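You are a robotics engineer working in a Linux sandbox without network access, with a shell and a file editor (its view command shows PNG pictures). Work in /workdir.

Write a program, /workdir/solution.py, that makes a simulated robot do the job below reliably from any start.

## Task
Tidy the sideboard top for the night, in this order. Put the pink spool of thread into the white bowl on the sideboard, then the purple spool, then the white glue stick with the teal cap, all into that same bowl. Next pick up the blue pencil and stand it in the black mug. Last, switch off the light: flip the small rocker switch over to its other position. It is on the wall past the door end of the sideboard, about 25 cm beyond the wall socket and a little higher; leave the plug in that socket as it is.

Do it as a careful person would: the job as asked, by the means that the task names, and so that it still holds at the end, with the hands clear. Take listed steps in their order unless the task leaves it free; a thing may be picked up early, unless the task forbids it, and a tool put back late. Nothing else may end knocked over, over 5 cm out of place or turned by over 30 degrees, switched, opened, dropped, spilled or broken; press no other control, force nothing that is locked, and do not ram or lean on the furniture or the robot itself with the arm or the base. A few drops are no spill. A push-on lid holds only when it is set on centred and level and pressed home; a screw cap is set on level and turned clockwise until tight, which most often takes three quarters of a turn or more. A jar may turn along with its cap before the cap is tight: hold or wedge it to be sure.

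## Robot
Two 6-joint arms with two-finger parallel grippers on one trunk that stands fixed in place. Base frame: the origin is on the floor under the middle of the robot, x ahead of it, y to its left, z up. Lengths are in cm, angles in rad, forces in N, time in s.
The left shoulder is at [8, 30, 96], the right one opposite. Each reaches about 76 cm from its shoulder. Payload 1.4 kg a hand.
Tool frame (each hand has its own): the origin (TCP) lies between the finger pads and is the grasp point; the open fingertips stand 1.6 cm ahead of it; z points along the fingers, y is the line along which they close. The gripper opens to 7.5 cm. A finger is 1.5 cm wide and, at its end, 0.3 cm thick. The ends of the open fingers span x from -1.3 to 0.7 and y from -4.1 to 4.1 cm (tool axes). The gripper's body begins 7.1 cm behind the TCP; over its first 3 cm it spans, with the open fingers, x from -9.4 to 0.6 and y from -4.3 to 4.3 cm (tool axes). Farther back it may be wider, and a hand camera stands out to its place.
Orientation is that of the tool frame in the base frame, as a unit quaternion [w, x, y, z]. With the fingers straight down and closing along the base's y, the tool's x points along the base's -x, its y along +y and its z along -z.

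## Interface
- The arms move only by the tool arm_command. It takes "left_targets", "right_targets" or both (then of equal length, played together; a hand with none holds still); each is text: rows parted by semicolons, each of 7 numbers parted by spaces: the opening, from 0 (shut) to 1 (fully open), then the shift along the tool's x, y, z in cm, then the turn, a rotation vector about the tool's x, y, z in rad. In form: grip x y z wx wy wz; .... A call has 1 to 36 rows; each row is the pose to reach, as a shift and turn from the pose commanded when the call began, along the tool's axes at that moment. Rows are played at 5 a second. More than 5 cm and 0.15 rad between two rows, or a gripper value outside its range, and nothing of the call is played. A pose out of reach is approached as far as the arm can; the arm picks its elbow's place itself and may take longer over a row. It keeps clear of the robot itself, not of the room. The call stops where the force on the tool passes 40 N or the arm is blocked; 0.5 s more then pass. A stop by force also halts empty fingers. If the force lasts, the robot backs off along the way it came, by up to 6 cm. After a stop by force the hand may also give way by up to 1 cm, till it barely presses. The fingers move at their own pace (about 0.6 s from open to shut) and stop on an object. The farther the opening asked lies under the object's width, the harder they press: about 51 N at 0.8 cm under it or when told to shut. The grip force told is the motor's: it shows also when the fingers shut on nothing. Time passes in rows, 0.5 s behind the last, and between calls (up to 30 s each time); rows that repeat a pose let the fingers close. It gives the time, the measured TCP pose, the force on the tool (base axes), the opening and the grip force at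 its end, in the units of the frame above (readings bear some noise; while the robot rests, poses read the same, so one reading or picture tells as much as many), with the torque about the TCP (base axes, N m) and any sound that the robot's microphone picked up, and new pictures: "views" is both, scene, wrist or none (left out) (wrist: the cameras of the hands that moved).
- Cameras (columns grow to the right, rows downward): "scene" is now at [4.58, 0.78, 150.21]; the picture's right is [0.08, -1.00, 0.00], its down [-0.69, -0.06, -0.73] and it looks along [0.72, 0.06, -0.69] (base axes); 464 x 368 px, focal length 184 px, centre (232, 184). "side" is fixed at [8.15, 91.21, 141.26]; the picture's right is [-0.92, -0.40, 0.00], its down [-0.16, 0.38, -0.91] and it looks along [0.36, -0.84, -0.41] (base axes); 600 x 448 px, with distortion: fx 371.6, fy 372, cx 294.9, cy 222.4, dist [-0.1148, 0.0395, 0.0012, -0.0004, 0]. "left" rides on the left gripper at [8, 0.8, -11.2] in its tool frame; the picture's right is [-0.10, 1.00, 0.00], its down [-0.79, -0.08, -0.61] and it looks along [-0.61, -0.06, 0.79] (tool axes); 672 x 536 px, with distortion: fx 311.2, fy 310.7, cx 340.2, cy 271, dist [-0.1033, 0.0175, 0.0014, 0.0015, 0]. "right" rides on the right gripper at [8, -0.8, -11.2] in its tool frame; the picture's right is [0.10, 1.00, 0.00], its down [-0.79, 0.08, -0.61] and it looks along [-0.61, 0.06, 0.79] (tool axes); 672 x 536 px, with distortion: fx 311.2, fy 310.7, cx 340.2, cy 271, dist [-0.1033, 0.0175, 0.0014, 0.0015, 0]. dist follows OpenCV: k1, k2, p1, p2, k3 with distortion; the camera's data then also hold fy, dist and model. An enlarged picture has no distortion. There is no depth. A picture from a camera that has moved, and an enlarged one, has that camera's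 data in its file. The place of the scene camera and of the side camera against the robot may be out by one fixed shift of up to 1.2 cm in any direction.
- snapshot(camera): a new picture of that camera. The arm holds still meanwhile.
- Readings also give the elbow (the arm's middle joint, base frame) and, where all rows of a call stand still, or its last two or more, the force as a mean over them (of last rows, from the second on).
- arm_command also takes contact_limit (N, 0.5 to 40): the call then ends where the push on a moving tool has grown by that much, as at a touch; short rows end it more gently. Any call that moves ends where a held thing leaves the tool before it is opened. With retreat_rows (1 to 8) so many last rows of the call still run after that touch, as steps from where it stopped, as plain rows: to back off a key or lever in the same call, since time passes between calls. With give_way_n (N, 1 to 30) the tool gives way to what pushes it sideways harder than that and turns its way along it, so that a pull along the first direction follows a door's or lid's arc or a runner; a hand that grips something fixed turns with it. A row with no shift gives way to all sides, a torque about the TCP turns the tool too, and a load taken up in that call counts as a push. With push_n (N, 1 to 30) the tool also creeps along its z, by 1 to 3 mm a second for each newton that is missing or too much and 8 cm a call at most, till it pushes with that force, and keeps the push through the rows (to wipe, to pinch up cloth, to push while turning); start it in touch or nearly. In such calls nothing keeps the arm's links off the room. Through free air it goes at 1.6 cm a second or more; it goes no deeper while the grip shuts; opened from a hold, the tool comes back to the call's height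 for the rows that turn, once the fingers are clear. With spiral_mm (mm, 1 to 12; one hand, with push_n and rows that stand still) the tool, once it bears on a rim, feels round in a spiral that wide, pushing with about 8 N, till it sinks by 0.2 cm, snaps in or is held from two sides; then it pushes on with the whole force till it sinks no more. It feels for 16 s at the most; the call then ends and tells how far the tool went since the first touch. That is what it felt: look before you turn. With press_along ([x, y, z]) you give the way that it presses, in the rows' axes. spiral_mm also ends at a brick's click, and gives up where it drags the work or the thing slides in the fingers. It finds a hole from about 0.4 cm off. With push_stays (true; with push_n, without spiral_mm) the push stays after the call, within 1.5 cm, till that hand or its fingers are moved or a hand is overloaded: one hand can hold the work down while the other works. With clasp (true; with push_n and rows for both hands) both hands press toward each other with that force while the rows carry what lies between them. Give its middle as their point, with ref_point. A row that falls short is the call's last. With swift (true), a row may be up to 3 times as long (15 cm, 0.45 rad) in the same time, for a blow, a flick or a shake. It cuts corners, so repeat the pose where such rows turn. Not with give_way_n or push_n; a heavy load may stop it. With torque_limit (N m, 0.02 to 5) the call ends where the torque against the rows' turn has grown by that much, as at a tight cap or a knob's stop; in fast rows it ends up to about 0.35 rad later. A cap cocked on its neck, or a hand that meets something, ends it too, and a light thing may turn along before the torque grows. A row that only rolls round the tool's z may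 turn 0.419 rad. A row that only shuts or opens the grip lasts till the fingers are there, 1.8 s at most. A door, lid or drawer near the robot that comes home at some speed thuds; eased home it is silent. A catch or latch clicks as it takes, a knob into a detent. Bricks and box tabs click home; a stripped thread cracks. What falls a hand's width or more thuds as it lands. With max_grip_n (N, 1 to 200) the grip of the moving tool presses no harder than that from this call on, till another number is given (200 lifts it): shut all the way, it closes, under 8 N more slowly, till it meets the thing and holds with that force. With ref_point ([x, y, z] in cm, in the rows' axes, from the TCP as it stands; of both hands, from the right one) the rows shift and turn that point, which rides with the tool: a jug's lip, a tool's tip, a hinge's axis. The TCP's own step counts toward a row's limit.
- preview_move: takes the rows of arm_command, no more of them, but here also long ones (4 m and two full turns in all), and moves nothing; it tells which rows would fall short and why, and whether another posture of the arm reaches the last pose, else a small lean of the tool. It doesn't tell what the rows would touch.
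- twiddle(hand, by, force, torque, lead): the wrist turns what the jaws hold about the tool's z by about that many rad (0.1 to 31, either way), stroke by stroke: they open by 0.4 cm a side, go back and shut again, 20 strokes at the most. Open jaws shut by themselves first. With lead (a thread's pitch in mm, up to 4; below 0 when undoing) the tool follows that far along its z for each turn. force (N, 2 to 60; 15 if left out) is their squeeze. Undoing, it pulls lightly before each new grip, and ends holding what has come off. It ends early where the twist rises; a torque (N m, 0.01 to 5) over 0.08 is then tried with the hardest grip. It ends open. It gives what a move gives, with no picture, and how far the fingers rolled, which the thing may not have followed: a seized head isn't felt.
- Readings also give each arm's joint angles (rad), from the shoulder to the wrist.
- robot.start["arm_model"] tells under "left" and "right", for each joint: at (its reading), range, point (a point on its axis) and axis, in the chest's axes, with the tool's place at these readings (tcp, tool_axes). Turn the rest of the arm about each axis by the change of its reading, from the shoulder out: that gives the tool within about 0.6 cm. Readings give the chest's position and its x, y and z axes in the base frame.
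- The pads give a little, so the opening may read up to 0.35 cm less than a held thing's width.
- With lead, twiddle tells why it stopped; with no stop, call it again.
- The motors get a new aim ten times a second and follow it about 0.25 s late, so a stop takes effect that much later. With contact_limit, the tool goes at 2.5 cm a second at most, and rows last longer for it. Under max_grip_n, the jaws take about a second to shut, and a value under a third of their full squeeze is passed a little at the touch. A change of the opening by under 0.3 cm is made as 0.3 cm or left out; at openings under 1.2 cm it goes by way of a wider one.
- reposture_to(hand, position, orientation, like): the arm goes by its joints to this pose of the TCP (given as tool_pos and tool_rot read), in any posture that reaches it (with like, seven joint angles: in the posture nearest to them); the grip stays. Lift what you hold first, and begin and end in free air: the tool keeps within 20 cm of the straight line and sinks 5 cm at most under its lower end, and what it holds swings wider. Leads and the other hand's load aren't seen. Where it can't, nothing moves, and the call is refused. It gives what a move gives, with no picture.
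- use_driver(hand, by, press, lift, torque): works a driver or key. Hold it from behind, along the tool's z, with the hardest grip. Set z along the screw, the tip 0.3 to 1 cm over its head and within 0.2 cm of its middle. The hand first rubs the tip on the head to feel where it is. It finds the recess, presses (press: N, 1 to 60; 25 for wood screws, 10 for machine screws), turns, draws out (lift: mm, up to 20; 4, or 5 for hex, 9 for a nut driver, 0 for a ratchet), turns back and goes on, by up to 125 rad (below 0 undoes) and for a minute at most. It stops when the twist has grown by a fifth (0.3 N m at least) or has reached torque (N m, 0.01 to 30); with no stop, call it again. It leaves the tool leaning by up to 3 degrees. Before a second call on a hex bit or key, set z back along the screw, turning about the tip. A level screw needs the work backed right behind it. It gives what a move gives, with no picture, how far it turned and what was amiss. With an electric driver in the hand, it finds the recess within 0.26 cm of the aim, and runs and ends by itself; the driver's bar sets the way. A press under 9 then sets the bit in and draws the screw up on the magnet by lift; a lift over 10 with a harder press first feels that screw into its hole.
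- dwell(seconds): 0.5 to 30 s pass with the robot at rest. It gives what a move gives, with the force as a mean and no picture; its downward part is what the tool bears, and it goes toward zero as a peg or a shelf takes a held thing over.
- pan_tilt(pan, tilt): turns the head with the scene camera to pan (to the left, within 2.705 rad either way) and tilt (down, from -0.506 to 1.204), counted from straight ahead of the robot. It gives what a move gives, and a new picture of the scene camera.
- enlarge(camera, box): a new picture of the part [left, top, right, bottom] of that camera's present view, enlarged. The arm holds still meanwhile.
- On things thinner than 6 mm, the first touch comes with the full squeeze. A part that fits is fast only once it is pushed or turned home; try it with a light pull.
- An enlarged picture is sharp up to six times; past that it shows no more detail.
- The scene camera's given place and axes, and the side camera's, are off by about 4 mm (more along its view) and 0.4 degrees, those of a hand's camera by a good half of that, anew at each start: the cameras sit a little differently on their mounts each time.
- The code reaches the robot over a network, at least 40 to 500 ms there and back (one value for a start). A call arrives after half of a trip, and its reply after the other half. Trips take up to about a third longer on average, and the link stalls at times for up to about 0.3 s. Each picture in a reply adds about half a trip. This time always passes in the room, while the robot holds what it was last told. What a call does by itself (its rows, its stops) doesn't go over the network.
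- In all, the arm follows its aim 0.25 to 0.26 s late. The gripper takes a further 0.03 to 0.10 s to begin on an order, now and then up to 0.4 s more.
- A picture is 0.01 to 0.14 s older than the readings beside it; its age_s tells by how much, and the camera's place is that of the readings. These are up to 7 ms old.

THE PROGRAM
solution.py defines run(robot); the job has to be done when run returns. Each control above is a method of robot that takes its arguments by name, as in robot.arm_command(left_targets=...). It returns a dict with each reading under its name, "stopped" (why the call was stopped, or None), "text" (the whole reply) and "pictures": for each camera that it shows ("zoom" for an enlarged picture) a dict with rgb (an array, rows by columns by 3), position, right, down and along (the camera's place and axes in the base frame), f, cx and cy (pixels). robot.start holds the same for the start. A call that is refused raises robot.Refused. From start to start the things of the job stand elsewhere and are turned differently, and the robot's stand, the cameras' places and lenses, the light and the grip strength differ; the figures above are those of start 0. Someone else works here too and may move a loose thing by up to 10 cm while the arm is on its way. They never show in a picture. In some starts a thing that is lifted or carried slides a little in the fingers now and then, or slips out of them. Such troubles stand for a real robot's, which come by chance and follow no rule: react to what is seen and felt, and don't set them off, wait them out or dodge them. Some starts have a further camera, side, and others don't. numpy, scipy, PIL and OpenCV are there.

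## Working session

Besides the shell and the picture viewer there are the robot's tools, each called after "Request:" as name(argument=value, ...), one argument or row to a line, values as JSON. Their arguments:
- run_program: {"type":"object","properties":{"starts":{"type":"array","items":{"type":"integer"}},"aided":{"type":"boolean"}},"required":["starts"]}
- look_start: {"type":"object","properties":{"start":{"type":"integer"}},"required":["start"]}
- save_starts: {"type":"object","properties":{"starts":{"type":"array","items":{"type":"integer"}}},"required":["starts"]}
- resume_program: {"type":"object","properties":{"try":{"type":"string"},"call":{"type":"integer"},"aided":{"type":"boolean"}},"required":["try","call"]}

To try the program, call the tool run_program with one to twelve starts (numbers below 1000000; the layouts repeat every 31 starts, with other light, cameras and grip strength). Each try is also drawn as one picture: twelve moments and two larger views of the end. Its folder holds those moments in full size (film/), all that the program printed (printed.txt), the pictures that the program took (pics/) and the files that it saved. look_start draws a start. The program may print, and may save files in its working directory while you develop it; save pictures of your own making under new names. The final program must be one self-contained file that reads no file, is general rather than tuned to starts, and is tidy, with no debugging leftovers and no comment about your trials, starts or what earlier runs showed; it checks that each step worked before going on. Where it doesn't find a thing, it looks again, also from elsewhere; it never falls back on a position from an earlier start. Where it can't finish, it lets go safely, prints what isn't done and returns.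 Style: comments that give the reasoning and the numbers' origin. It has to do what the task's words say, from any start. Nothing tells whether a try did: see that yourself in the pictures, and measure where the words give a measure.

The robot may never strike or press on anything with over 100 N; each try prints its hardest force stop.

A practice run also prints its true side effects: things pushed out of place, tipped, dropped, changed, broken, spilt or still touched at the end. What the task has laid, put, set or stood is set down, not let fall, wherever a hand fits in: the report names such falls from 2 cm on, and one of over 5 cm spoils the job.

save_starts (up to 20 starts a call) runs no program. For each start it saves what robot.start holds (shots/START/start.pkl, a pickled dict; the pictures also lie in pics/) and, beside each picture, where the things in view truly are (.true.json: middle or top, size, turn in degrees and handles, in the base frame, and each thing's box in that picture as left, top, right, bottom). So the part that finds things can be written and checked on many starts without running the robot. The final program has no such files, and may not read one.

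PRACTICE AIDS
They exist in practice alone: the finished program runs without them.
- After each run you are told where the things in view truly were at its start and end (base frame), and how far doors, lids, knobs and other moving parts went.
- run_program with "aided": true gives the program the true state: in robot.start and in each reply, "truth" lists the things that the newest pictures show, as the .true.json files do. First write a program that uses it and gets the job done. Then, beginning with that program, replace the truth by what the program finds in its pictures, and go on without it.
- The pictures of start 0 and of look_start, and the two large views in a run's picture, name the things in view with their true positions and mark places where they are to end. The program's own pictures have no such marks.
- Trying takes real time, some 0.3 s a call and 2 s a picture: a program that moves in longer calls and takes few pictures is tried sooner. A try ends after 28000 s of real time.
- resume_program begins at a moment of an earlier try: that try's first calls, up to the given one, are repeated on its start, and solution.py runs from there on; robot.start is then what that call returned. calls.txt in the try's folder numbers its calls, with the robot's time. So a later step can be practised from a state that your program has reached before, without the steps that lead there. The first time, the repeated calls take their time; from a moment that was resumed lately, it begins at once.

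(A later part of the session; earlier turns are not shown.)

```bash
cd /workdir; sed -n 431,860p dev/p2_job.py
```

```text
                    crowding(world, np.vstack(arm.outline()), 3 if arm.located else 5, ignore))


def in_tool_axes(thing, position, axes):
    """A thing as the hand will hold it: closing, the fingers centre and straighten it."""
    return Thing((thing.centre - position) @ axes * [1, 0, 1], unit(thing.axis @ axes * [1, 0, 1]))


def grasp_poses(name, thing, yaw, tilt):
    """The tool's poses for taking a thing with these yaws, at one tilt."""
    # The fingers reach farther to the side away from the camera, so aim 0.3 cm short.
    positions = flat(thing.centre - 0.3 * heading(yaw))
    tips = 1.6 * np.cos(tilt) + 0.75 * abs(np.sin(tilt))  # their lowest corner, below the TCP
    if thing.upright:
        height = GRIP_HEIGHT[name]
    elif name == PENCIL:
        positions, height = flat(thing.centre + PENCIL_GRIP * heading(yaw)), tips
    else:
        height = tips + 0.3
    return positions + (TOP + height) * UP, hand_axes(yaw, tilt)


def plan_grasp(world, arms, name):
    """The hand and pose for taking a thing that are best for taking and for leaving it."""
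    thing, plans = world.things[name], []
    yaw = np.radians(np.arange(-180, 180, 10))
    tilts = range(-30, 51, 10) if name == GLUE else range(0, 51, 10)
    if not thing.upright:
        yaw = bearing(thing.axis) + np.array([0, np.pi])
        # Leaning back over the pencil, the hand needs to swing up less far at the mug.
        tilts = range(-30, 11, 10) if name == PENCIL else range(-20, 51, 10)
    price = crowding(world, np.vstack(hand_spheres(2 * SHAPES[name].radius + APPROACH_PLAY)),
                     2.0, [name])
    for arm, tilt in product(arms, np.radians(tilts)):
        positions, axes = grasp_poses(name, thing, yaw, tilt)
        swing = np.angle(np.exp(1j * (yaw - arm.facing(thing.centre))))
        costs = 0.1 * swing ** 2 + 0.3 * arm.parked
        costs += 0.3 * (tilt + 0.6) if name == PENCIL else 0.4 * (tilt - 0.3) ** 2
        plans.append(cheapest(arm, positions, axes, positions + HOVER * UP, costs,
                              lambda *poses: 2 * price(*poses)))
    best, limit = None, np.inf
    for plan in sorted(filter(None, plans), key=lambda plan: plan.cost):
        held = in_tool_axes(thing, plan.position, plan.axes)
        leaving = plan_leaving(world, plan.arm, name, held, limit - plan.cost)
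        if leaving:
            limit = plan.cost + leaving.cost
            best = replace(plan, cost=limit)
    return best


def plan_route(world, arm, position, axes):
    """The tool's poses on the way to a pose: the flattest arc over the things that keeps clear."""
    goal, slack = arm.solve(position[None], axes[None])
    if slack[0] < 0:
        raise Setback(f"the {arm.side} arm can't reach {np.round(position)}")
    share = np.linspace(0, 1, 400)[:, None]
    spheres, best = np.vstack(arm.outline()), (-np.inf, None)
    for lift, lead in product((0, 0.06, 0.12, 0.2, 0.3, 0.45), (0, 0.2)):
        # Swinging the shoulder back lifts the hand in any posture; lead lifts it before it leaves.
        onward = np.clip((share - lead) / (1 - 2 * lead), 0, 1)
        joints = arm.joints + onward * (goal - arm.joints)
        joints[:, 1] -= lift * np.minimum(np.sin(np.pi * share[:, 0]) * (1 + 3.5 * lead), 1)
        positions, turned, _ = arm.forward(joints)
        gaps = world.clearance(positions[::7], turned[::7], spheres)
        # Near its ends the way can't be freer than they are.
        wanted = np.minimum(2.5 if arm.located else 5, np.minimum(
            gaps[0] + 8 * share[::7, 0], gaps[-1] + 8 * (1 - share[::7, 0])) - 0.3)
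        best = max(best, ((gaps - wanted).min(), (positions, turned)), key=lambda pair: pair[0])
        if best[0] >= 0:
            break
    if best[0] < -1.8:
        raise Setback(f"no free way for the {arm.side} arm to {np.round(position)}")
    return best[1]


# ---------------------------------------------------------------- the job

# Where a hand waits (place, yaw, tilt), out of the head camera's view of the top and the switch.
PARKING = {"left": ((25, 55, 105), 0.7, 0.45), "right": ((36, -40, 101), -0.3, 0.45)}
# Places from which a hand's camera looks over the top for a thing that the head doesn't see.
LOOKOUTS = (("right", (38, -4, 100), 0.7, 0.35), ("left", (42, 18, 101), -0.3, 0.3),
            ("left", (42, 38, 101), 0.2, 0.3), ("right", (48, -12, 101), 0.4, 0.5))
HEAD_ON_TOP = (0.2, 0.95)  # pan and tilt that bring the work to the picture's middle
ATTEMPTS = 6


class Job:
    def __init__(self, robot):
        self.robot, self.world = robot, World()
        self.arms = {side: Arm(robot, side) for side in ("left", "right")}
        self.taken_at = None  # the Plan by which the held thing was picked up

    # ---- moving and looking

    def travel(self, arm, position, axes):
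        for other in self.arms.values():
            if other is not arm:
                self.park(other)
        arm.follow(*plan_route(self.world, arm, position, axes), 2.0 if arm.held else 3.2)

    def park(self, arm):
        if not arm.parked:
            place, yaw, tilt = PARKING[arm.side]
            route = plan_route(self.world, arm, place + arm.offset, hand_axes(yaw, tilt))
            arm.follow(*route, 3.2)
            arm.parked = True

    def prepare(self):
        """Learn the room's axes and the hands' twists, and clear the view."""
        world = self.world
        yaws = np.outer(np.radians(np.arange(-40, 41)), UP)
        turned = align_with_room(View(self.robot.start["pictures"]["scene"]), np.eye(3), yaws, 1.0)
        world.room = turn(-turn_vector(turned)[2] * UP)
        for arm in self.arms.values():
            # Straight up first: the hand starts low, and maybe beside the mug.
            arm.go(arm.position + (98.5 - arm.position[2]) * UP)
            arm.look(world.room, doubt=0.1)
            self.park(arm)
        world.wall = self.find_switch()[0]

    def head_view(self, pan, tilt):
        return View(self.robot.pan_tilt(pan=pan, tilt=tilt)["pictures"]["scene"])

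    def head_closer(self, view, centre, half):
        reply = self.robot.enlarge(camera="scene", box=view.box_round(centre, half))
        return View(reply["pictures"]["zoom"])

    def survey(self, needed):
        """Find everything anew with the head; look with the hands for needed things it misses."""
        world = self.world
        for arm in self.arms.values():
            self.park(arm)
        whole = self.head_view(*HEAD_ON_TOP)
        # Two halves that overlap by a pencil's length; enlarged, a spool is some 25 px wide.
        views = [self.head_closer(whole, WORK_MIDDLE + [0, side * 16, 3], (22, 24, 3))
                 for side in (-1, 1)]
        world.iron, world.things = find_iron(whole), {}
        for name in (BOWL, MUG, *FOR_THE_BOWL, PENCIL):
            found = [thing for view in views if (thing := world.search(view, name))]
            if found:
                world.things[name] = max(found, key=lambda thing: thing.score)
        for side, place, yaw, tilt in LOOKOUTS:
            if all(name in world.things for name in needed):
                break
            arm = self.arms[side]
            arm.opening = FULLY_OPEN
            self.travel(arm, place + arm.offset, hand_axes(yaw, tilt))
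            view = arm.look(world.room)
            for name in needed:
                if name not in world.things and (thing := world.search(view, name)):
                    world.things[name] = thing
        return [name for name in needed if name not in world.things]

    def measure_vessel(self, arm, vessel, within):
        """The bowl or mug as the hand's camera sees it, if it sees it well."""
        seen = find_vessel(arm.look(self.world.room), vessel, self.world.things[vessel].centre,
                           (within, within), np.arange(-2.75, 2.8, 0.25))
        return seen if seen and seen.score > 0.5 else None

    def sight_vessel(self, arm, vessel, yaw):
        """Look down on the bowl or mug, to learn where the hand is against it."""
        for _ in range(3):
            plan = plan_sight(self.world, arm, vessel, yaw)
            if plan is None:
                raise Setback(f"the {arm.side} hand can't look into the {vessel}")
            self.travel(arm, plan.position, plan.axes)
            seen = self.measure_vessel(arm, vessel, 12)
            if seen and not self.world.register(arm, vessel, seen):
                arm.located = True
                return
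            if not (seen or self.vessel_moved(vessel)):
                break
        raise Setback(f"the {vessel} is no longer where it was")

    def vessel_moved(self, vessel):
        """Whether the head sees the bowl or mug in a new place, which is then noted."""
        known = self.world.things[vessel].centre
        view = self.head_closer(self.head_view(*HEAD_ON_TOP), known, (18, 18, 4))
        seen = self.world.search(view, vessel, known, 12)
        moved = seen and seen.score > 0.5 and norm(seen.centre - known) > 1.5
        if moved:
            self.world.update(vessel, seen)
        return moved

    def inspect(self, arm, name):
        """Measure a thing and its neighbours from above. Returns whether any of them had moved."""
        world, shape = self.world, SHAPES[name]
        view = arm.look(world.room)
        seen = world.search(view, name, world.things[name].centre, 15)
        if seen is None:
            raise Setback(f"the {name} is no longer where it was")
        if name != PENCIL:
            colour = seen.centre + np.mean(shape.parts[0][1:]) * seen.axis
            seen = size_up(arm.look_closer(view, colour, 2.6), name, seen) or seen
        view.position -= arm.offset
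        moved = world.register(arm, name, seen)
        view.position += arm.offset
        for other, known in world.things.items():
            if other != name and not world.inside(other, vessel_for(other)):
                found = world.search(view, other, known.centre, 11)
                if (found and found.score > 0.8 and norm(found.centre - view.position) < 35
                        and norm(found.centre - known.centre) > DRIFT):
                    world.update(other, found)
                    moved = True
        return moved

    # ---- taking and leaving

    def pick(self, name):
        """Take a thing, and return the arm that holds it."""
        world = self.world
        for _ in range(5):
            plan, expected = plan_grasp(world, self.arms.values(), name), world.things[name]
            if plan is None:
                raise Setback(f"there is no free way to grasp the {name}")
            arm = plan.arm
            arm.opening = 2 * SHAPES[name].radius + APPROACH_PLAY
            if not arm.located:
                self.sight_vessel(arm, BOWL, arm.facing(world.things[BOWL].centre))
            self.travel(arm, plan.entry, plan.axes)
            if self.inspect(arm, name):
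                continue
            plan = plan.following(expected, world.things[name])
            if self.descend(plan, name):
                return arm
            arm.go(plan.entry)
            self.inspect(arm, name)
        raise Setback(f"the {name} doesn't stay in one place")

    def descend(self, plan, name):
        """Go down on a thing and lift it. Returns False if it was moved meanwhile."""
        world, arm, thing = self.world, plan.arm, self.world.things[name]
        # Stage by stage, each joint keeps its direction and with that its lag.
        for above in (HOVER - 2, 2.5):
            arm.go(plan.position + above * UP, plan.axes)
        view = arm.look(world.room)
        seen = world.search(view, name, thing.centre, 15)
        if seen and seen.score > 0.88 and norm(seen.centre - thing.centre) < 1.2:
            arm.offset = arm.offset + flat(thing.centre - seen.centre)
        elif not still_shows(view, name, thing):
            return False
        arm.go(plan.position + 1.2 * UP, plan.axes, 0.8)
        if name == PENCIL:
            # The pencil is so thin that the fingertips have to feel for the top.
            arm.settle(plan.position + 1.0 * UP, plan.axes, 0.35)
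            arm.lower(plan.position - 1.8 * UP, plan.axes, 2.4, 7)
            arm.offset = arm.offset + (plan.position[2] - arm.position[2]) * UP
        else:
            arm.go(plan.position, plan.axes, 0.8)
            arm.settle(plan.position, plan.axes, 0.3)
        held = in_tool_axes(thing, arm.position, arm.axes)
        arm.set_opening(0)
        if not arm.holds(2 * SHAPES[name].radius):
            self.let_go(arm, name, plan.entry)
            raise Setback(f"the fingers missed the {name}")
        arm.held, self.taken_at = (name, held), plan
        del world.things[name]
        arm.go(plan.entry, pace=1.2)
        return True

    def let_go(self, arm, name, way_out):
        arm.held = None
        arm.set_opening(2 * SHAPES[name].radius + (2.2 if name == PENCIL else RELEASE_PLAY))
        arm.go(way_out, pace=1.2)

    def come_over_vessel(self, arm):
        """Bring the held thing above its vessel, and return the plan for setting it down."""
        world, name = self.world, arm.held[0]
        vessel = vessel_for(name)
        for _ in range(4):
            plan, expected = plan_leaving(world, arm, *arm.held), world.things[vessel]
            if plan is None:
                raise Setback(f"there is no free way into the {vessel}")
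            # With the fingers more than 45 degrees from straight down, the camera looks past it.
            if plan.axes[2, 2] > -0.7:
                self.sight_vessel(arm, vessel, bearing(np.cross(plan.axes[:, 1], UP)))
            if norm(world.things[vessel].centre - expected.centre) > 0.1:
                continue
            self.travel(arm, plan.entry, plan.axes)
            seen = self.measure_vessel(arm, vessel, 12)
            if not (world.register(arm, vessel, seen) if seen else self.vessel_moved(vessel)):
                return plan
        raise Setback(f"the {vessel} doesn't stay in one place")

    def place(self, arm):
        """Set the held thing down in its vessel."""
        plan = self.come_over_vessel(arm)
        name, held = arm.held
        arm.go(plan.entry - 0.6 * UP, plan.axes)
        arm.settle(plan.entry - 1.0 * UP, plan.axes, 0.5)
        for share in (0.5, 0.15):
            stage = plan.position + share * (plan.entry - plan.position)
            if not arm.lower(stage, plan.axes, 1.5, 20):
                arm.go(plan.entry)
                raise Setback(f"the {name} met something on its way into the {vessel_for(name)}")
        # A little too deep is better than too high: the soft joints take it up.
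        arm.lower(plan.position - 0.4 * UP, plan.axes, 0.8, 10)
        self.world.things[name] = Thing(arm.position + arm.axes @ held.centre, arm.axes @ held.axis)
        # Back along the fingers from the pencil, which stands between them; else straight up.
        back = plan.position - 6 * plan.axes[:, 2] + 1.5 * UP
        self.let_go(arm, name, back if name == PENCIL else plan.entry)

    def recover(self):
        """Put a thing that is still held back where it stood, and get the hands clear."""
        for arm in self.arms.values():
            if arm.held:
                name, plan = arm.held[0], self.taken_at
                self.travel(arm, plan.entry, plan.axes)
                arm.lower(plan.position + 2 * UP, plan.axes, 1.0, 20)
                arm.lower(plan.position - 0.8 * UP, plan.axes, 1.0, 10)
                self.let_go(arm, name, plan.entry)
            elif not arm.parked and arm.position[2] < TOP + 12:
                arm.go(flat(arm.position) + (TOP + 12) * UP)

    def put_away(self, name):
        """Bring one thing into its vessel. Returns whether it is seen there."""
        vessel = vessel_for(name)
        for attempt in range(ATTEMPTS + 1):
            try:
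                self.recover()
                if attempt or name not in self.world.things or vessel not in self.world.things:
                    missing = self.survey([BOWL, vessel, name])
                    if missing:
                        print(f"Not seen anywhere: {', '.join(missing)}")
                        return False
                if self.world.inside(name, vessel):
                    return True
                if attempt < ATTEMPTS:
                    self.place(self.pick(name))
            except (Setback, self.robot.Refused) as setback:
                print(f"Setback with the {name}: {setback}")
        return False

    # ---- the switch

    def find_switch(self):
        """The switch's plate and its rocker's lean as the head sees them, or (None, None)."""
        room = self.world.room
        for pan in (-0.4, -0.75, 0.0):
            whole = self.head_view(pan, 0.45)
            # The wall lies just within the arms' reach, a switch at about elbow height above it.
            near = np.array([74.0, 70 * np.tan(pan), 118.0])
            wide = self.head_closer(whole, near, (1, 28, 22))
            for _ in range(3):
                rough = find_plate(wide, room, near, (28, 22), np.arange(-15, 16, 3), 0.05, 0.2)
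                if rough is None:
                    break
                view = self.head_closer(whole, rough.centre, (1, 8, 8))
                plate = find_plate(view, room, rough.centre, (2, 2), np.arange(-8, 8.1, 0.5),
                                   0.04, 0.08)
                lean = rocker_lean(view, room, plate) if plate else None
                if lean is not None and 0.25 < abs(lean) < 1.3:  # 7 degrees on 5.5 cm are 0.67 cm
                    return plate, lean
                wide.mask_out(np.array([[*rough.centre, 0.7 * PLATE]]))  # the socket is as large
        return None, None

    def press_rocker(self, plate, lean):
        """Press the half of the rocker that stands out, with the shut fingers, until it clicks."""
        world, arm, inward = self.world, self.arms["right"], plate.axis
        arm.opening = 0
        spot = plate.centre + np.sign(lean) * 0.3 * ROCKER[1] * UP - ROCKER_PROUD * inward
        # Pointing upwards brings the wrist nearer to the shoulder's height, and so reaches farther.
        swing, tilt = grid(np.radians(np.arange(-20, 21, 5)), np.radians(np.arange(85, 126, 5)))
        axes = hand_axes(bearing(inward) + swing, tilt)
        positions = spot - axes @ np.array([0.0, 0.0, 1.6]) - np.outer(0.7 * abs(np.cos(tilt)), inward)
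        # The head's measure of the wall's distance is rough, so plan as deep as the arm can go.
        for depth in np.arange(3, -5, -0.5):
            plan = cheapest(arm, positions + depth * inward, axes, positions - 5 * inward,
                            (tilt - np.pi / 2) ** 2 + swing ** 2)
            if plan:
                break
        else:
            raise Setback("the switch is out of reach")
        touch = plan.position - depth * inward
        # The camera is below the fingers and looks upwards, so it sees the plate from lower down.
        self.travel(arm, touch - 11 * inward - 5 * UP, plan.axes)
        for back, within in ((11, 6), (5.5, 2)):
            arm.go(touch - back * inward - 0.45 * back * UP, plan.axes)
            view = arm.look_closer(arm.look(world.room), plate.centre, (1, 5 + within, 5 + within))
            seen = find_plate(view, world.room, plate.centre, (within, within),
                              np.arange(-within, within, 0.2), 0.012, 0.06)
            if seen is None:
                raise Setback("the hand doesn't see the switch")
            arm.offset = arm.offset + plate.centre - seen.centre
        arm.go(touch - 3.5 * inward, plan.axes)
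        arm.go(touch - 1.5 * inward, plan.axes)
        arm.settle(touch - 1.2 * inward, plan.axes, 0.35)
        # In steps, with more force each time; friction alone may pass for the first ones.
        for depth, force in ((0.0, 15), (0.7, 15), (1.4, 22), (2.2, 30)):
            arm.go(touch + depth * inward, plan.axes, 0.4, touch=force)
            if "click" in str(arm.reading.get("heard")):
                break
        arm.go(touch - 10 * inward)

    def flip_switch(self):
        """Returns whether the rocker is seen in its other position."""
        before = None
        for attempt in range(ATTEMPTS + 1):
            try:
                for arm in self.arms.values():
                    self.park(arm)
                plate, lean = self.find_switch()
                if plate is None:
                    print("Not seen anywhere: light switch")
                    return False
                before, self.world.wall = before or lean, plate
                if lean * before < 0:
                    return True
                if attempt < ATTEMPTS:
                    self.press_rocker(plate, lean)
            except (Setback, self.robot.Refused) as setback:
                print(f"Setback with the switch: {setback}")
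        return False


def run(robot):
    job = Job(robot)
    job.prepare()
    left = [name for name in (*FOR_THE_BOWL, PENCIL) if not job.put_away(name)]
    if not job.flip_switch():
        left.append("light switch")
    print("Not done: " + ", ".join(left) if left else "All done.")
```

```bash
cd /workdir; cat dev/shim.py dev/shim_hooks.py dev/build.py dev/t6.py dev/lg.py tr.sh mont.py; ls runs
```

```text
# dev-only tracing wrapped round the program
import pickle as _pk, time as _tm, traceback as _tb, functools as _ft
np.set_printoptions(precision=2, suppress=True, linewidth=200)
_S = dict(n=0, t=0.0, truth={}, log=[], f=None)
def _say(*a):
    if _S['f'] is None: _S['f'] = open('trace.txt', 'w')
    print(f"[{_S['n']:3d} t={_S['t']:6.1f}]", *a, file=_S['f'], flush=True)
def _take_truth(reply):
    T = reply.get('truth')
    if not T: return
    if isinstance(T, dict): T = T.get('things', [])
    sp = [t for t in T if t['name'] == 'thread spool']
    for t in T:
        if t['name'] != 'thread spool': _S['truth'][t['name']] = t
    if len(sp) == 2: _S['truth']['sp0'], _S['truth']['sp1'] = sp
    elif len(sp) == 1:
        ks = [k for k in ('sp0', 'sp1') if k in _S['truth']]
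        if len(ks) == 2:
            k = min(ks, key=lambda k: norm(np.array(_S['truth'][k]['centre']) - sp[0]['centre']))
            _S['truth'][k] = sp[0]
_KEY = {PINK: 'sp0', PURPLE: 'sp1', GLUE: 'glue stick', PENCIL: 'pencil', MUG: 'mug', BOWL: 'finished blue flower bowl', 'switch': 'light switch rocker'}
def _true(name):
    t = _S['truth'].get(_KEY[name])
    if not t: return None
    c = np.array(t['centre'])
    if name == MUG: c = c - flat(np.array(t['handles'][0]) - c) * .35
    return c
def _d(name, thing):
    if thing is None: return f'{name}: None'
    c = _true(name)
    return f"{name}: {thing.centre} ax{np.round(thing.axis, 2)} s{thing.score:.2f}" + ('' if c is None else f' err{thing.centre - c}')
def _yt(R):
    f = np.cross(R[:, 1], UP)
    return int(round(np.degrees(bearing(f)))), int(round(np.degrees(np.arctan2(R[:, 2] @ f, -R[2, 2]))))
class _Proxy:
    def __init__(s, r):
        s._r = r; s.start = r.start; s.Refused = r.Refused; _take_truth(r.start)
        _S['log'].append(('start', {}, {k: v for k, v in r.start.items()}))
    def __getattr__(s, name):
        fn = getattr(s._r, name)
        def call(**k):
            try: rep = fn(**k)
            except s._r.Refused as e:
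                _say('REFUSED', name, e); raise
            if name != 'preview_move': _S['n'] += 1
            _S['t'] = rep.get('t', _S['t']); old = dict(_S['truth']); _take_truth(rep)
            job = _S.get('job'); heldn = [a.held[0] for a in job.arms.values() if a.held] if job else []
            for n_, k_ in _KEY.items():
                if k_ in old and n_ not in heldn and norm(np.array(old[k_]['centre']) - _S['truth'][k_]['centre']) > 0.25:
                    _say('MOVED', n_, old[k_]['centre'], _S['truth'][k_]['centre'], 'z', old[k_].get('foot_top_z'), _S['truth'][k_].get('foot_top_z'), 'tilt', _S['truth'][k_].get('tilt'))
            _S['log'].append((name, k, rep))
            if name == 'arm_command':
                side = 'left' if 'left_targets' in k else 'right'
                rows = k[side + '_targets'].split(';')
                g = lambda key: np.array(rep[f'{side}_{key}'])
                ih = ''
                if job and job.arms[side].held and _true(job.arms[side].held[0]) is not None:
                    a_ = job.arms[side]; keep = a_.reading; a_.reading = rep; t_ = _S['truth'][_KEY[a_.held[0]]]
                    ih = f"IH{np.round((_true(a_.held[0]) - a_.read('tool_pos')) @ a_.axes - a_.held[1].centre, 1)} z{t_['foot_top_z']}"; a_.reading = keep
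                _say(f"   {side[0]} rows={len(rows)} pos={g('tool_pos') + (job.arms[side].offset if job else 0)} F={np.round(g('wrist_force'), 0)} open={g('opening')} gf={g('finger_force')}", ih,
                     {a: b for a, b in k.items() if 'targets' not in a} or '', f"STOP {rep['stopped'].replace('the force on the tool changed by as much as was asked', 'touch').split('; the comm')[0]}" if rep['stopped'] else '',
                     ' '.join(l for l in rep['text'].split('\n') if 'heard' in l.lower() or 'reach' in l.lower()))
            else: _say('  ', name, k)
            return rep
        return call
def _wrap(owner, name, after=None, before=None):
    fn = owner[name] if isinstance(owner, dict) else getattr(owner, name)
    @_ft.wraps(fn)
    def w(*a, **k):
        if before: _say(before(*a, **k))
        t0 = _tm.process_time()
        try: r = fn(*a, **k)
        except Setback as e:
            if not getattr(e, 'said', 0): _say('SETBACK', name, e); e.said = 1
            raise
        if after: _say(after(r, *a, **k), f'({_tm.process_time() - t0:.1f}s)')
        return r
    if isinstance(owner, dict): owner[name] = w
    else: setattr(owner, name, w)
exec(open('/workdir/dev/shim_hooks.py').read())
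_run = run
def run(robot):
    try: _run(_Proxy(robot))
    except Exception:
        _say(_tb.format_exc()); print(_tb.format_exc()[-600:])
    finally:
        _say('END')
        for _, _, rep in _S['log']:
            for p in (rep.get('pictures') or {}).values(): p['rgb'] = cv2.imencode('.png', p['rgb'])[1]
        _pk.dump(_S['log'], open('log.pkl', 'wb'))
def _pl(p): return 'None' if p is None else f'{p.arm.side} {p.position} yt{_yt(p.axes)} ${p.cost:.2f}'
def _w(job): return '\n' + '\n'.join('              ' + _d(n, t) for n, t in job.world.things.items())
_wrap(Job, 'survey', after=lambda r, j, *a: f'survey missing={r}' + _w(j))
_wrap(Job, 'inspect', after=lambda r, j, a, n: f'inspect moved={r} ' + _d(n, j.world.things[n]))
_wrap(Job, 'put_away', before=lambda j, n: f'======== {n}', after=lambda r, j, n: f'put_away {n} -> {r}')
_wrap(Job, 'descend', before=lambda j, p, n: f'descend {_pl(p)}', after=lambda r, j, p, n: f'descend -> {r} held={p.arm.held and (p.arm.held[1].centre, p.arm.held[1].axis)}')
_wrap(Job, 'travel', before=lambda j, a, p, ax, *r: f'travel {a.side} {p} yt{_yt(ax)}')
_wrap(Job, 'measure_vessel', after=lambda r, j, a, v, w: 'measure ' + _d(v, r))
_wrap(Job, 'vessel_moved', after=lambda r, j, v: f'vessel_moved {r}')
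_wrap(Job, 'sight_vessel')
_wrap(Job, 'come_over_vessel', after=lambda r, j, a: 'leave ' + _pl(r))
_wrap(Job, 'pick')
_wrap(World, 'register', after=lambda r, w, a, n, s: f'register {n} moved={r} offset={a.offset}')
_wrap(globals(), 'still_shows', after=lambda r, *a: f'still_shows {r}')
_wrap(Job, 'place', before=lambda j, a: 'place')
_wrap(Job, 'find_switch', after=lambda r, j: _d('switch', r[0]) + f' lean={r[1]}')
_wrap(Job, 'press_rocker', before=lambda j, *a: 'press')
_wrap(Arm, 'look', after=lambda r, a, *x, **k: f'look twist={np.degrees(turn_vector(a.twist))} yt{_yt(a.axes)}')
_wrap(globals(), 'plan_grasp', after=lambda r, *a: 'plan_grasp ' + _pl(r))
_wrap(globals(), 'find_plate', after=lambda r, *a: _d('switch', r))
_wrap(globals(), 'size_up', after=lambda r, v, n, t: 'size_up ' + _d(n, r) + ' from ' + _d(n, t))
_wrap(Job, 'prepare', before=lambda j: _S.__setitem__('job', j))
import sys
s=open('/workdir/dev/p1_sight.py').read()+open('/workdir/dev/p2_job.py').read()
open('/workdir/dev/sol.py','w').write(s)
if len(sys.argv)>1: s+="\nexec(open('/workdir/dev/%s.py').read())\n"%sys.argv[1]
open('/workdir/solution.py','w').write(s)
import sys,pickle,time; sys.path.insert(0,'/workdir'); from tab import truth
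from sol import *
np.set_printoptions(precision=1,suppress=True,linewidth=200)
class R: pass
def mkworld(s):
    w=World();T=truth(s);sp=[PINK,PURPLE]
    for t in T:
        c=np.array(t['centre']);n=t['name']
        if 'spool' in n: w.things[sp.pop(0)]=Thing(c,UP)
        if 'bowl' in n: w.things[BOWL]=Thing(c,UP)
        if 'glue' in n: w.things[GLUE]=Thing(c,UP)
        if n=='pencil': w.things[PENCIL]=Thing(c,heading(np.radians(t['yaw'])))
        if n=='mug': w.things[MUG]=Thing(c-flat(np.array(t['handles'][0])-c)*.35,UP)
        if 'rocker' in n: w.wall=Thing(c+[.6,0,0],np.array([1.,0,0]))
    return w
def yt(R): 
    f=np.cross(R[:,1],UP);return int(round(np.degrees(bearing(f)))),int(round(np.degrees(np.arctan2(R[:,2]@f,-R[2,2]))))
if __name__=='__main__':
  for s in map(int,sys.argv[1:]):
    r=R();r.start=pickle.load(open(f'shots/{s}/start.pkl','rb'));w=mkworld(s);w.iron=find_iron(View(r.start['pictures']['scene']))
    arms=[Arm(r,h) for h in('left','right')]
    for a in arms:a.parked=a.located=True
    t=time.time();o=f'{s:2d}'
    for n in(*FOR_THE_BOWL,PENCIL):
        p=plan_grasp(w,arms,n)
        if p is None: o+=' | NONE';w.things.pop(n);continue
        h=in_tool_axes(w.things[n],p.position,p.axes);l=plan_leaving(w,p.arm,n,h)
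        c1=w.clearance(p.position[None],p.axes[None],np.vstack(hand_spheres(2*SHAPES[n].radius+APPROACH_PLAY)),[n])[0]
        c2=w.clearance(l.position[None],l.axes[None],np.vstack(hand_spheres(2*SHAPES[n].radius+1)),[n])[0]
        o+=(f' | {p.arm.side[0]} {yt(p.axes)} {c1:.1f}>{yt(l.axes)} {c2:.1f} ${p.cost:.1f}'+(f' h{(l.position+l.axes@h.centre)[2]-80:.1f}' if n==GLUE else '')).replace(', ',',')
        w.things[n]=Thing(l.position+l.axes@h.centre,l.axes@h.axis)
    print(o,f'{time.time()-t:.0f}s')
import pickle,sys,numpy as np,cv2
sys.path.insert(0,'/workdir/dev')
np.set_printoptions(precision=2,suppress=True,linewidth=200)
def load(run):
    L=pickle.load(open(f'/workdir/runs/{run}/log.pkl','rb'))
    return L
def pic(rep,cam=None):
    p=dict(rep['pictures'][cam] if cam else list(rep['pictures'].values())[0]);p['rgb']=cv2.imdecode(p['rgb'],1);return p
KEY={'glue stick':'glue stick','pencil':'pencil','mug':'mug','finished blue flower bowl':'bowl','light switch rocker':'switch'}
def truths(L):
    """per log entry: name -> truth dict"""
    cur={};out=[]
    for n,k,r in L:
        T=r.get('truth') or []
        T=T['things'] if isinstance(T,dict) else T
        cur=dict(cur);sp=[t for t in T if t['name']=='thread spool']
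        for t in T:
            if t['name'] in KEY:
                t=dict(t)
                if t['name']=='mug': c=np.array(t['centre']);t['centre']=c-(np.array(t['handles'][0])-c)*[.35,.35,0]
                cur[KEY[t['name']]]=t
        if len(sp)==2: cur['pink spool'],cur['purple spool']=sp
        elif len(sp)==1 and 'pink spool' in cur:
            cur[min(('pink spool','purple spool'),key=lambda k:np.linalg.norm(np.array(cur[k]['centre'])-sp[0]['centre']))]=sp[0]
        out.append(cur)
    return out
class Rb:
    def __init__(s,start): s.start=start
#!/bin/bash
# tr.sh run from to : compact trace
awk -v a=$2 -v b=$3 '{ if (match($0,/^\[ *[0-9]+/)) n=substr($0,2,RLENGTH-1)+0; if (n>=a && n<=b) print }' runs/$1/trace.txt | grep -v 'snapshot\|enlarge\|pan_tilt' | sed -e 's/ t= *[0-9.]*\]/]/; s/  */ /g; s/ax\[0\. 0\. 1\.\] //; s/(0\.[0-9]s)//; s/ gf=[0-9.]*//; s/stopped in //; s/(left hand)//; s/(right hand)//; s/contact_limit/cl/' | cut -c1-190
import sys,cv2,numpy as np
# usage: mont.py cols scale files...
cols=int(sys.argv[1]);sc=float(sys.argv[2]);fs=sys.argv[3:]
ims=[cv2.imread(f) for f in fs]
H=max(i.shape[0] for i in ims);W=max(i.shape[1] for i in ims)
out=[]
for f,i in zip(fs,ims):
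    o=np.zeros((H,W,3),np.uint8);o[:i.shape[0],:i.shape[1]]=i
    o=cv2.resize(o,None,fx=sc,fy=sc,interpolation=cv2.INTER_AREA if sc<1 else cv2.INTER_CUBIC)
    cv2.putText(o,f.split('/')[-1][:-4],(3,14),0,.5,(0,255,255),1);out.append(o)
while len(out)%cols: out.append(out[0]*0)
cv2.imwrite('m.png',np.vstack([np.hstack(out[i:i+cols]) for i in range(0,len(out),cols)]))
003_start0
004_start0
005_start0
006_start0
007_start1
007_start2
007_start3
007_start4
007_start5
007_start6
```

View /workdir/start0/pics/000_scene.png

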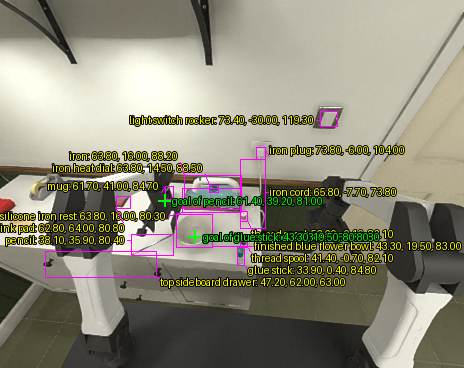

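```bash
cd /workdir; python3 dev/t6.py 0 1 2 3 9 24; ls runs/006_start0 runs/006_start0/film; cat tab.py
```

```text
 0 | l (-30,40) 3.1>(4,50) 1.3 $0.6 | l (-30,20) 2.2>(4,20) 1.1 $1.7 | l (-50,50) 3.8>(4,50) 0.7 $7.0 h5.4 | l (127,0) 2.0>(9,76) 2.1 $0.9 5s
 1 | l (-20,40) 1.6>(-1,50) 1.3 $1.2 | l (-80,20) 2.1>(-1,10) 1.2 $1.7 | l (-50,50) 3.8>(-1,50) 0.7 $7.0 h5.4 | l (86,10) 0.9>(32,86) 2.3 $5.5 5s
 2 | r (30,40) 3.0>(-4,50) 1.3 $0.6 | l (-40,30) 2.8>(-28,20) 1.3 $1.5 | l (-50,30) 5.1>(-48,30) 0.9 $6.5 h5.4 | l (-119,0) 2.0>(-1,76) 2.1 $0.9 5s
 3 | l (-50,40) 3.3>(-5,50) 1.2 $0.6 | l (30,40) 2.0>(-25,20) 1.5 $1.9 | l (-40,30) 3.5>(-105,30) 1.2 $6.3 h5.4 | l (88,0) 2.0>(8,76) 2.1 $0.9 3s
 9 | l (-40,40) 2.2>(-1,50) 1.3 $0.5 | l (-50,30) 1.9>(-1,20) 1.3 $1.7 | l (-40,50) 3.8>(-1,50) 0.7 $7.0 h5.4 | l (15,10) 0.8>(13,86) 2.3 $6.0 4s
24 | l (-50,30) 2.0>(3,40) 1.2 $0.6 | l (-40,30) 3.2>(3,20) 1.3 $1.6 | l (-40,50) 3.8>(3,50) 0.7 $7.0 h5.4 | NONE 5s
runs/006_start0:
calls.txt
film
film.png
log.pkl
pics
printed.txt
solution.py
trace.txt

runs/006_start0/film:
00_0s.png
01_16s.png
02_42s.png
03_68s.png
04_91s.png
05_118s.png
06_151s.png
07_188s.png
08_225s.png
09_262s.png
10_308s.png
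11_334s.png
import json,glob,pickle,sys
import numpy as np, cv2
def truth(s):
    T={}
    for c in ['scene','side','left','right']:
        try: d=json.load(open(f'shots/{s}/pics/000_{c}.true.json'))
        except: continue
        for t in d['things']:
            T[(t['name'],tuple(t['centre']))]=t
    return list(T.values())
if __name__=='__main__':
  ims=[]
  for s in range(32):
    T=truth(s)
    st=pickle.load(open(f'shots/{s}/start.pkl','rb'))
    sw=[t for t in T if 'rocker' in t['name']]
    print(s,'side' in st['pictures'],st['left_tool_pos'][2],[(t['centre'],t['now']) for t in sw],st['pictures']['scene']['f'],st['pictures']['left']['f'],st['pictures']['left']['rgb'].shape,[t['name'] for t in T if t.get('tilt') and 'plug' not in t['name']], st['chest position'])
    im=np.full((250,330,3),255,np.uint8);k=4
    P=lambda x,y:(int((57-y)*k),int((80-x)*k))
    first=True
    for t in T:
        x,y,z=t['centre'];n=t['name']
        if 'spool' in n: cv2.circle(im,P(x,y),int(1.4*k),(180,105,255) if first else (160,0,100),-1);first=False
        if 'bowl' in n: cv2.circle(im,P(x,y),int(7.1*k),(100,100,100),1)
        if 'glue' in n: cv2.circle(im,P(x,y),int(1.25*k),(160,160,0),-1)
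        if n=='mug':
            h=t['handles'][0];cv2.circle(im,P(x-(h[0]-x)*.35,y-(h[1]-y)*.35),int(3.9*k),(0,0,0),2);cv2.line(im,P(x,y),P(h[0],h[1]),(0,0,0),2)
        if n=='pencil':
            a=np.radians(t['yaw']);d=8.6*np.array([np.cos(a),np.sin(a)]);cv2.line(im,P(x-d[0],y-d[1]),P(x+d[0],y+d[1]),(255,0,0),2);cv2.circle(im,P(x+d[0],y+d[1]),3,(0,0,255),-1)
        if n=='iron':
            cv2.rectangle(im,P(x-5.75,y-14),P(x+5.75,y+14),(150,150,0),1)
            cv2.rectangle(im,P(x-32,y-22),P(x+12,y+60),(0,150,0),1)
    cv2.putText(im,str(s),(5,20),0,.6,(0,0,0),2);cv2.rectangle(im,(0,0),(329,249),(0,0,0),1)
    ims.append(im)
  cv2.imwrite('layouts.png',np.vstack([np.hstack(ims[i*6:i*6+6]) if i<5 else np.hstack(ims[30:32]+[ims[0]*0]*4) for i in range(6)]))
```

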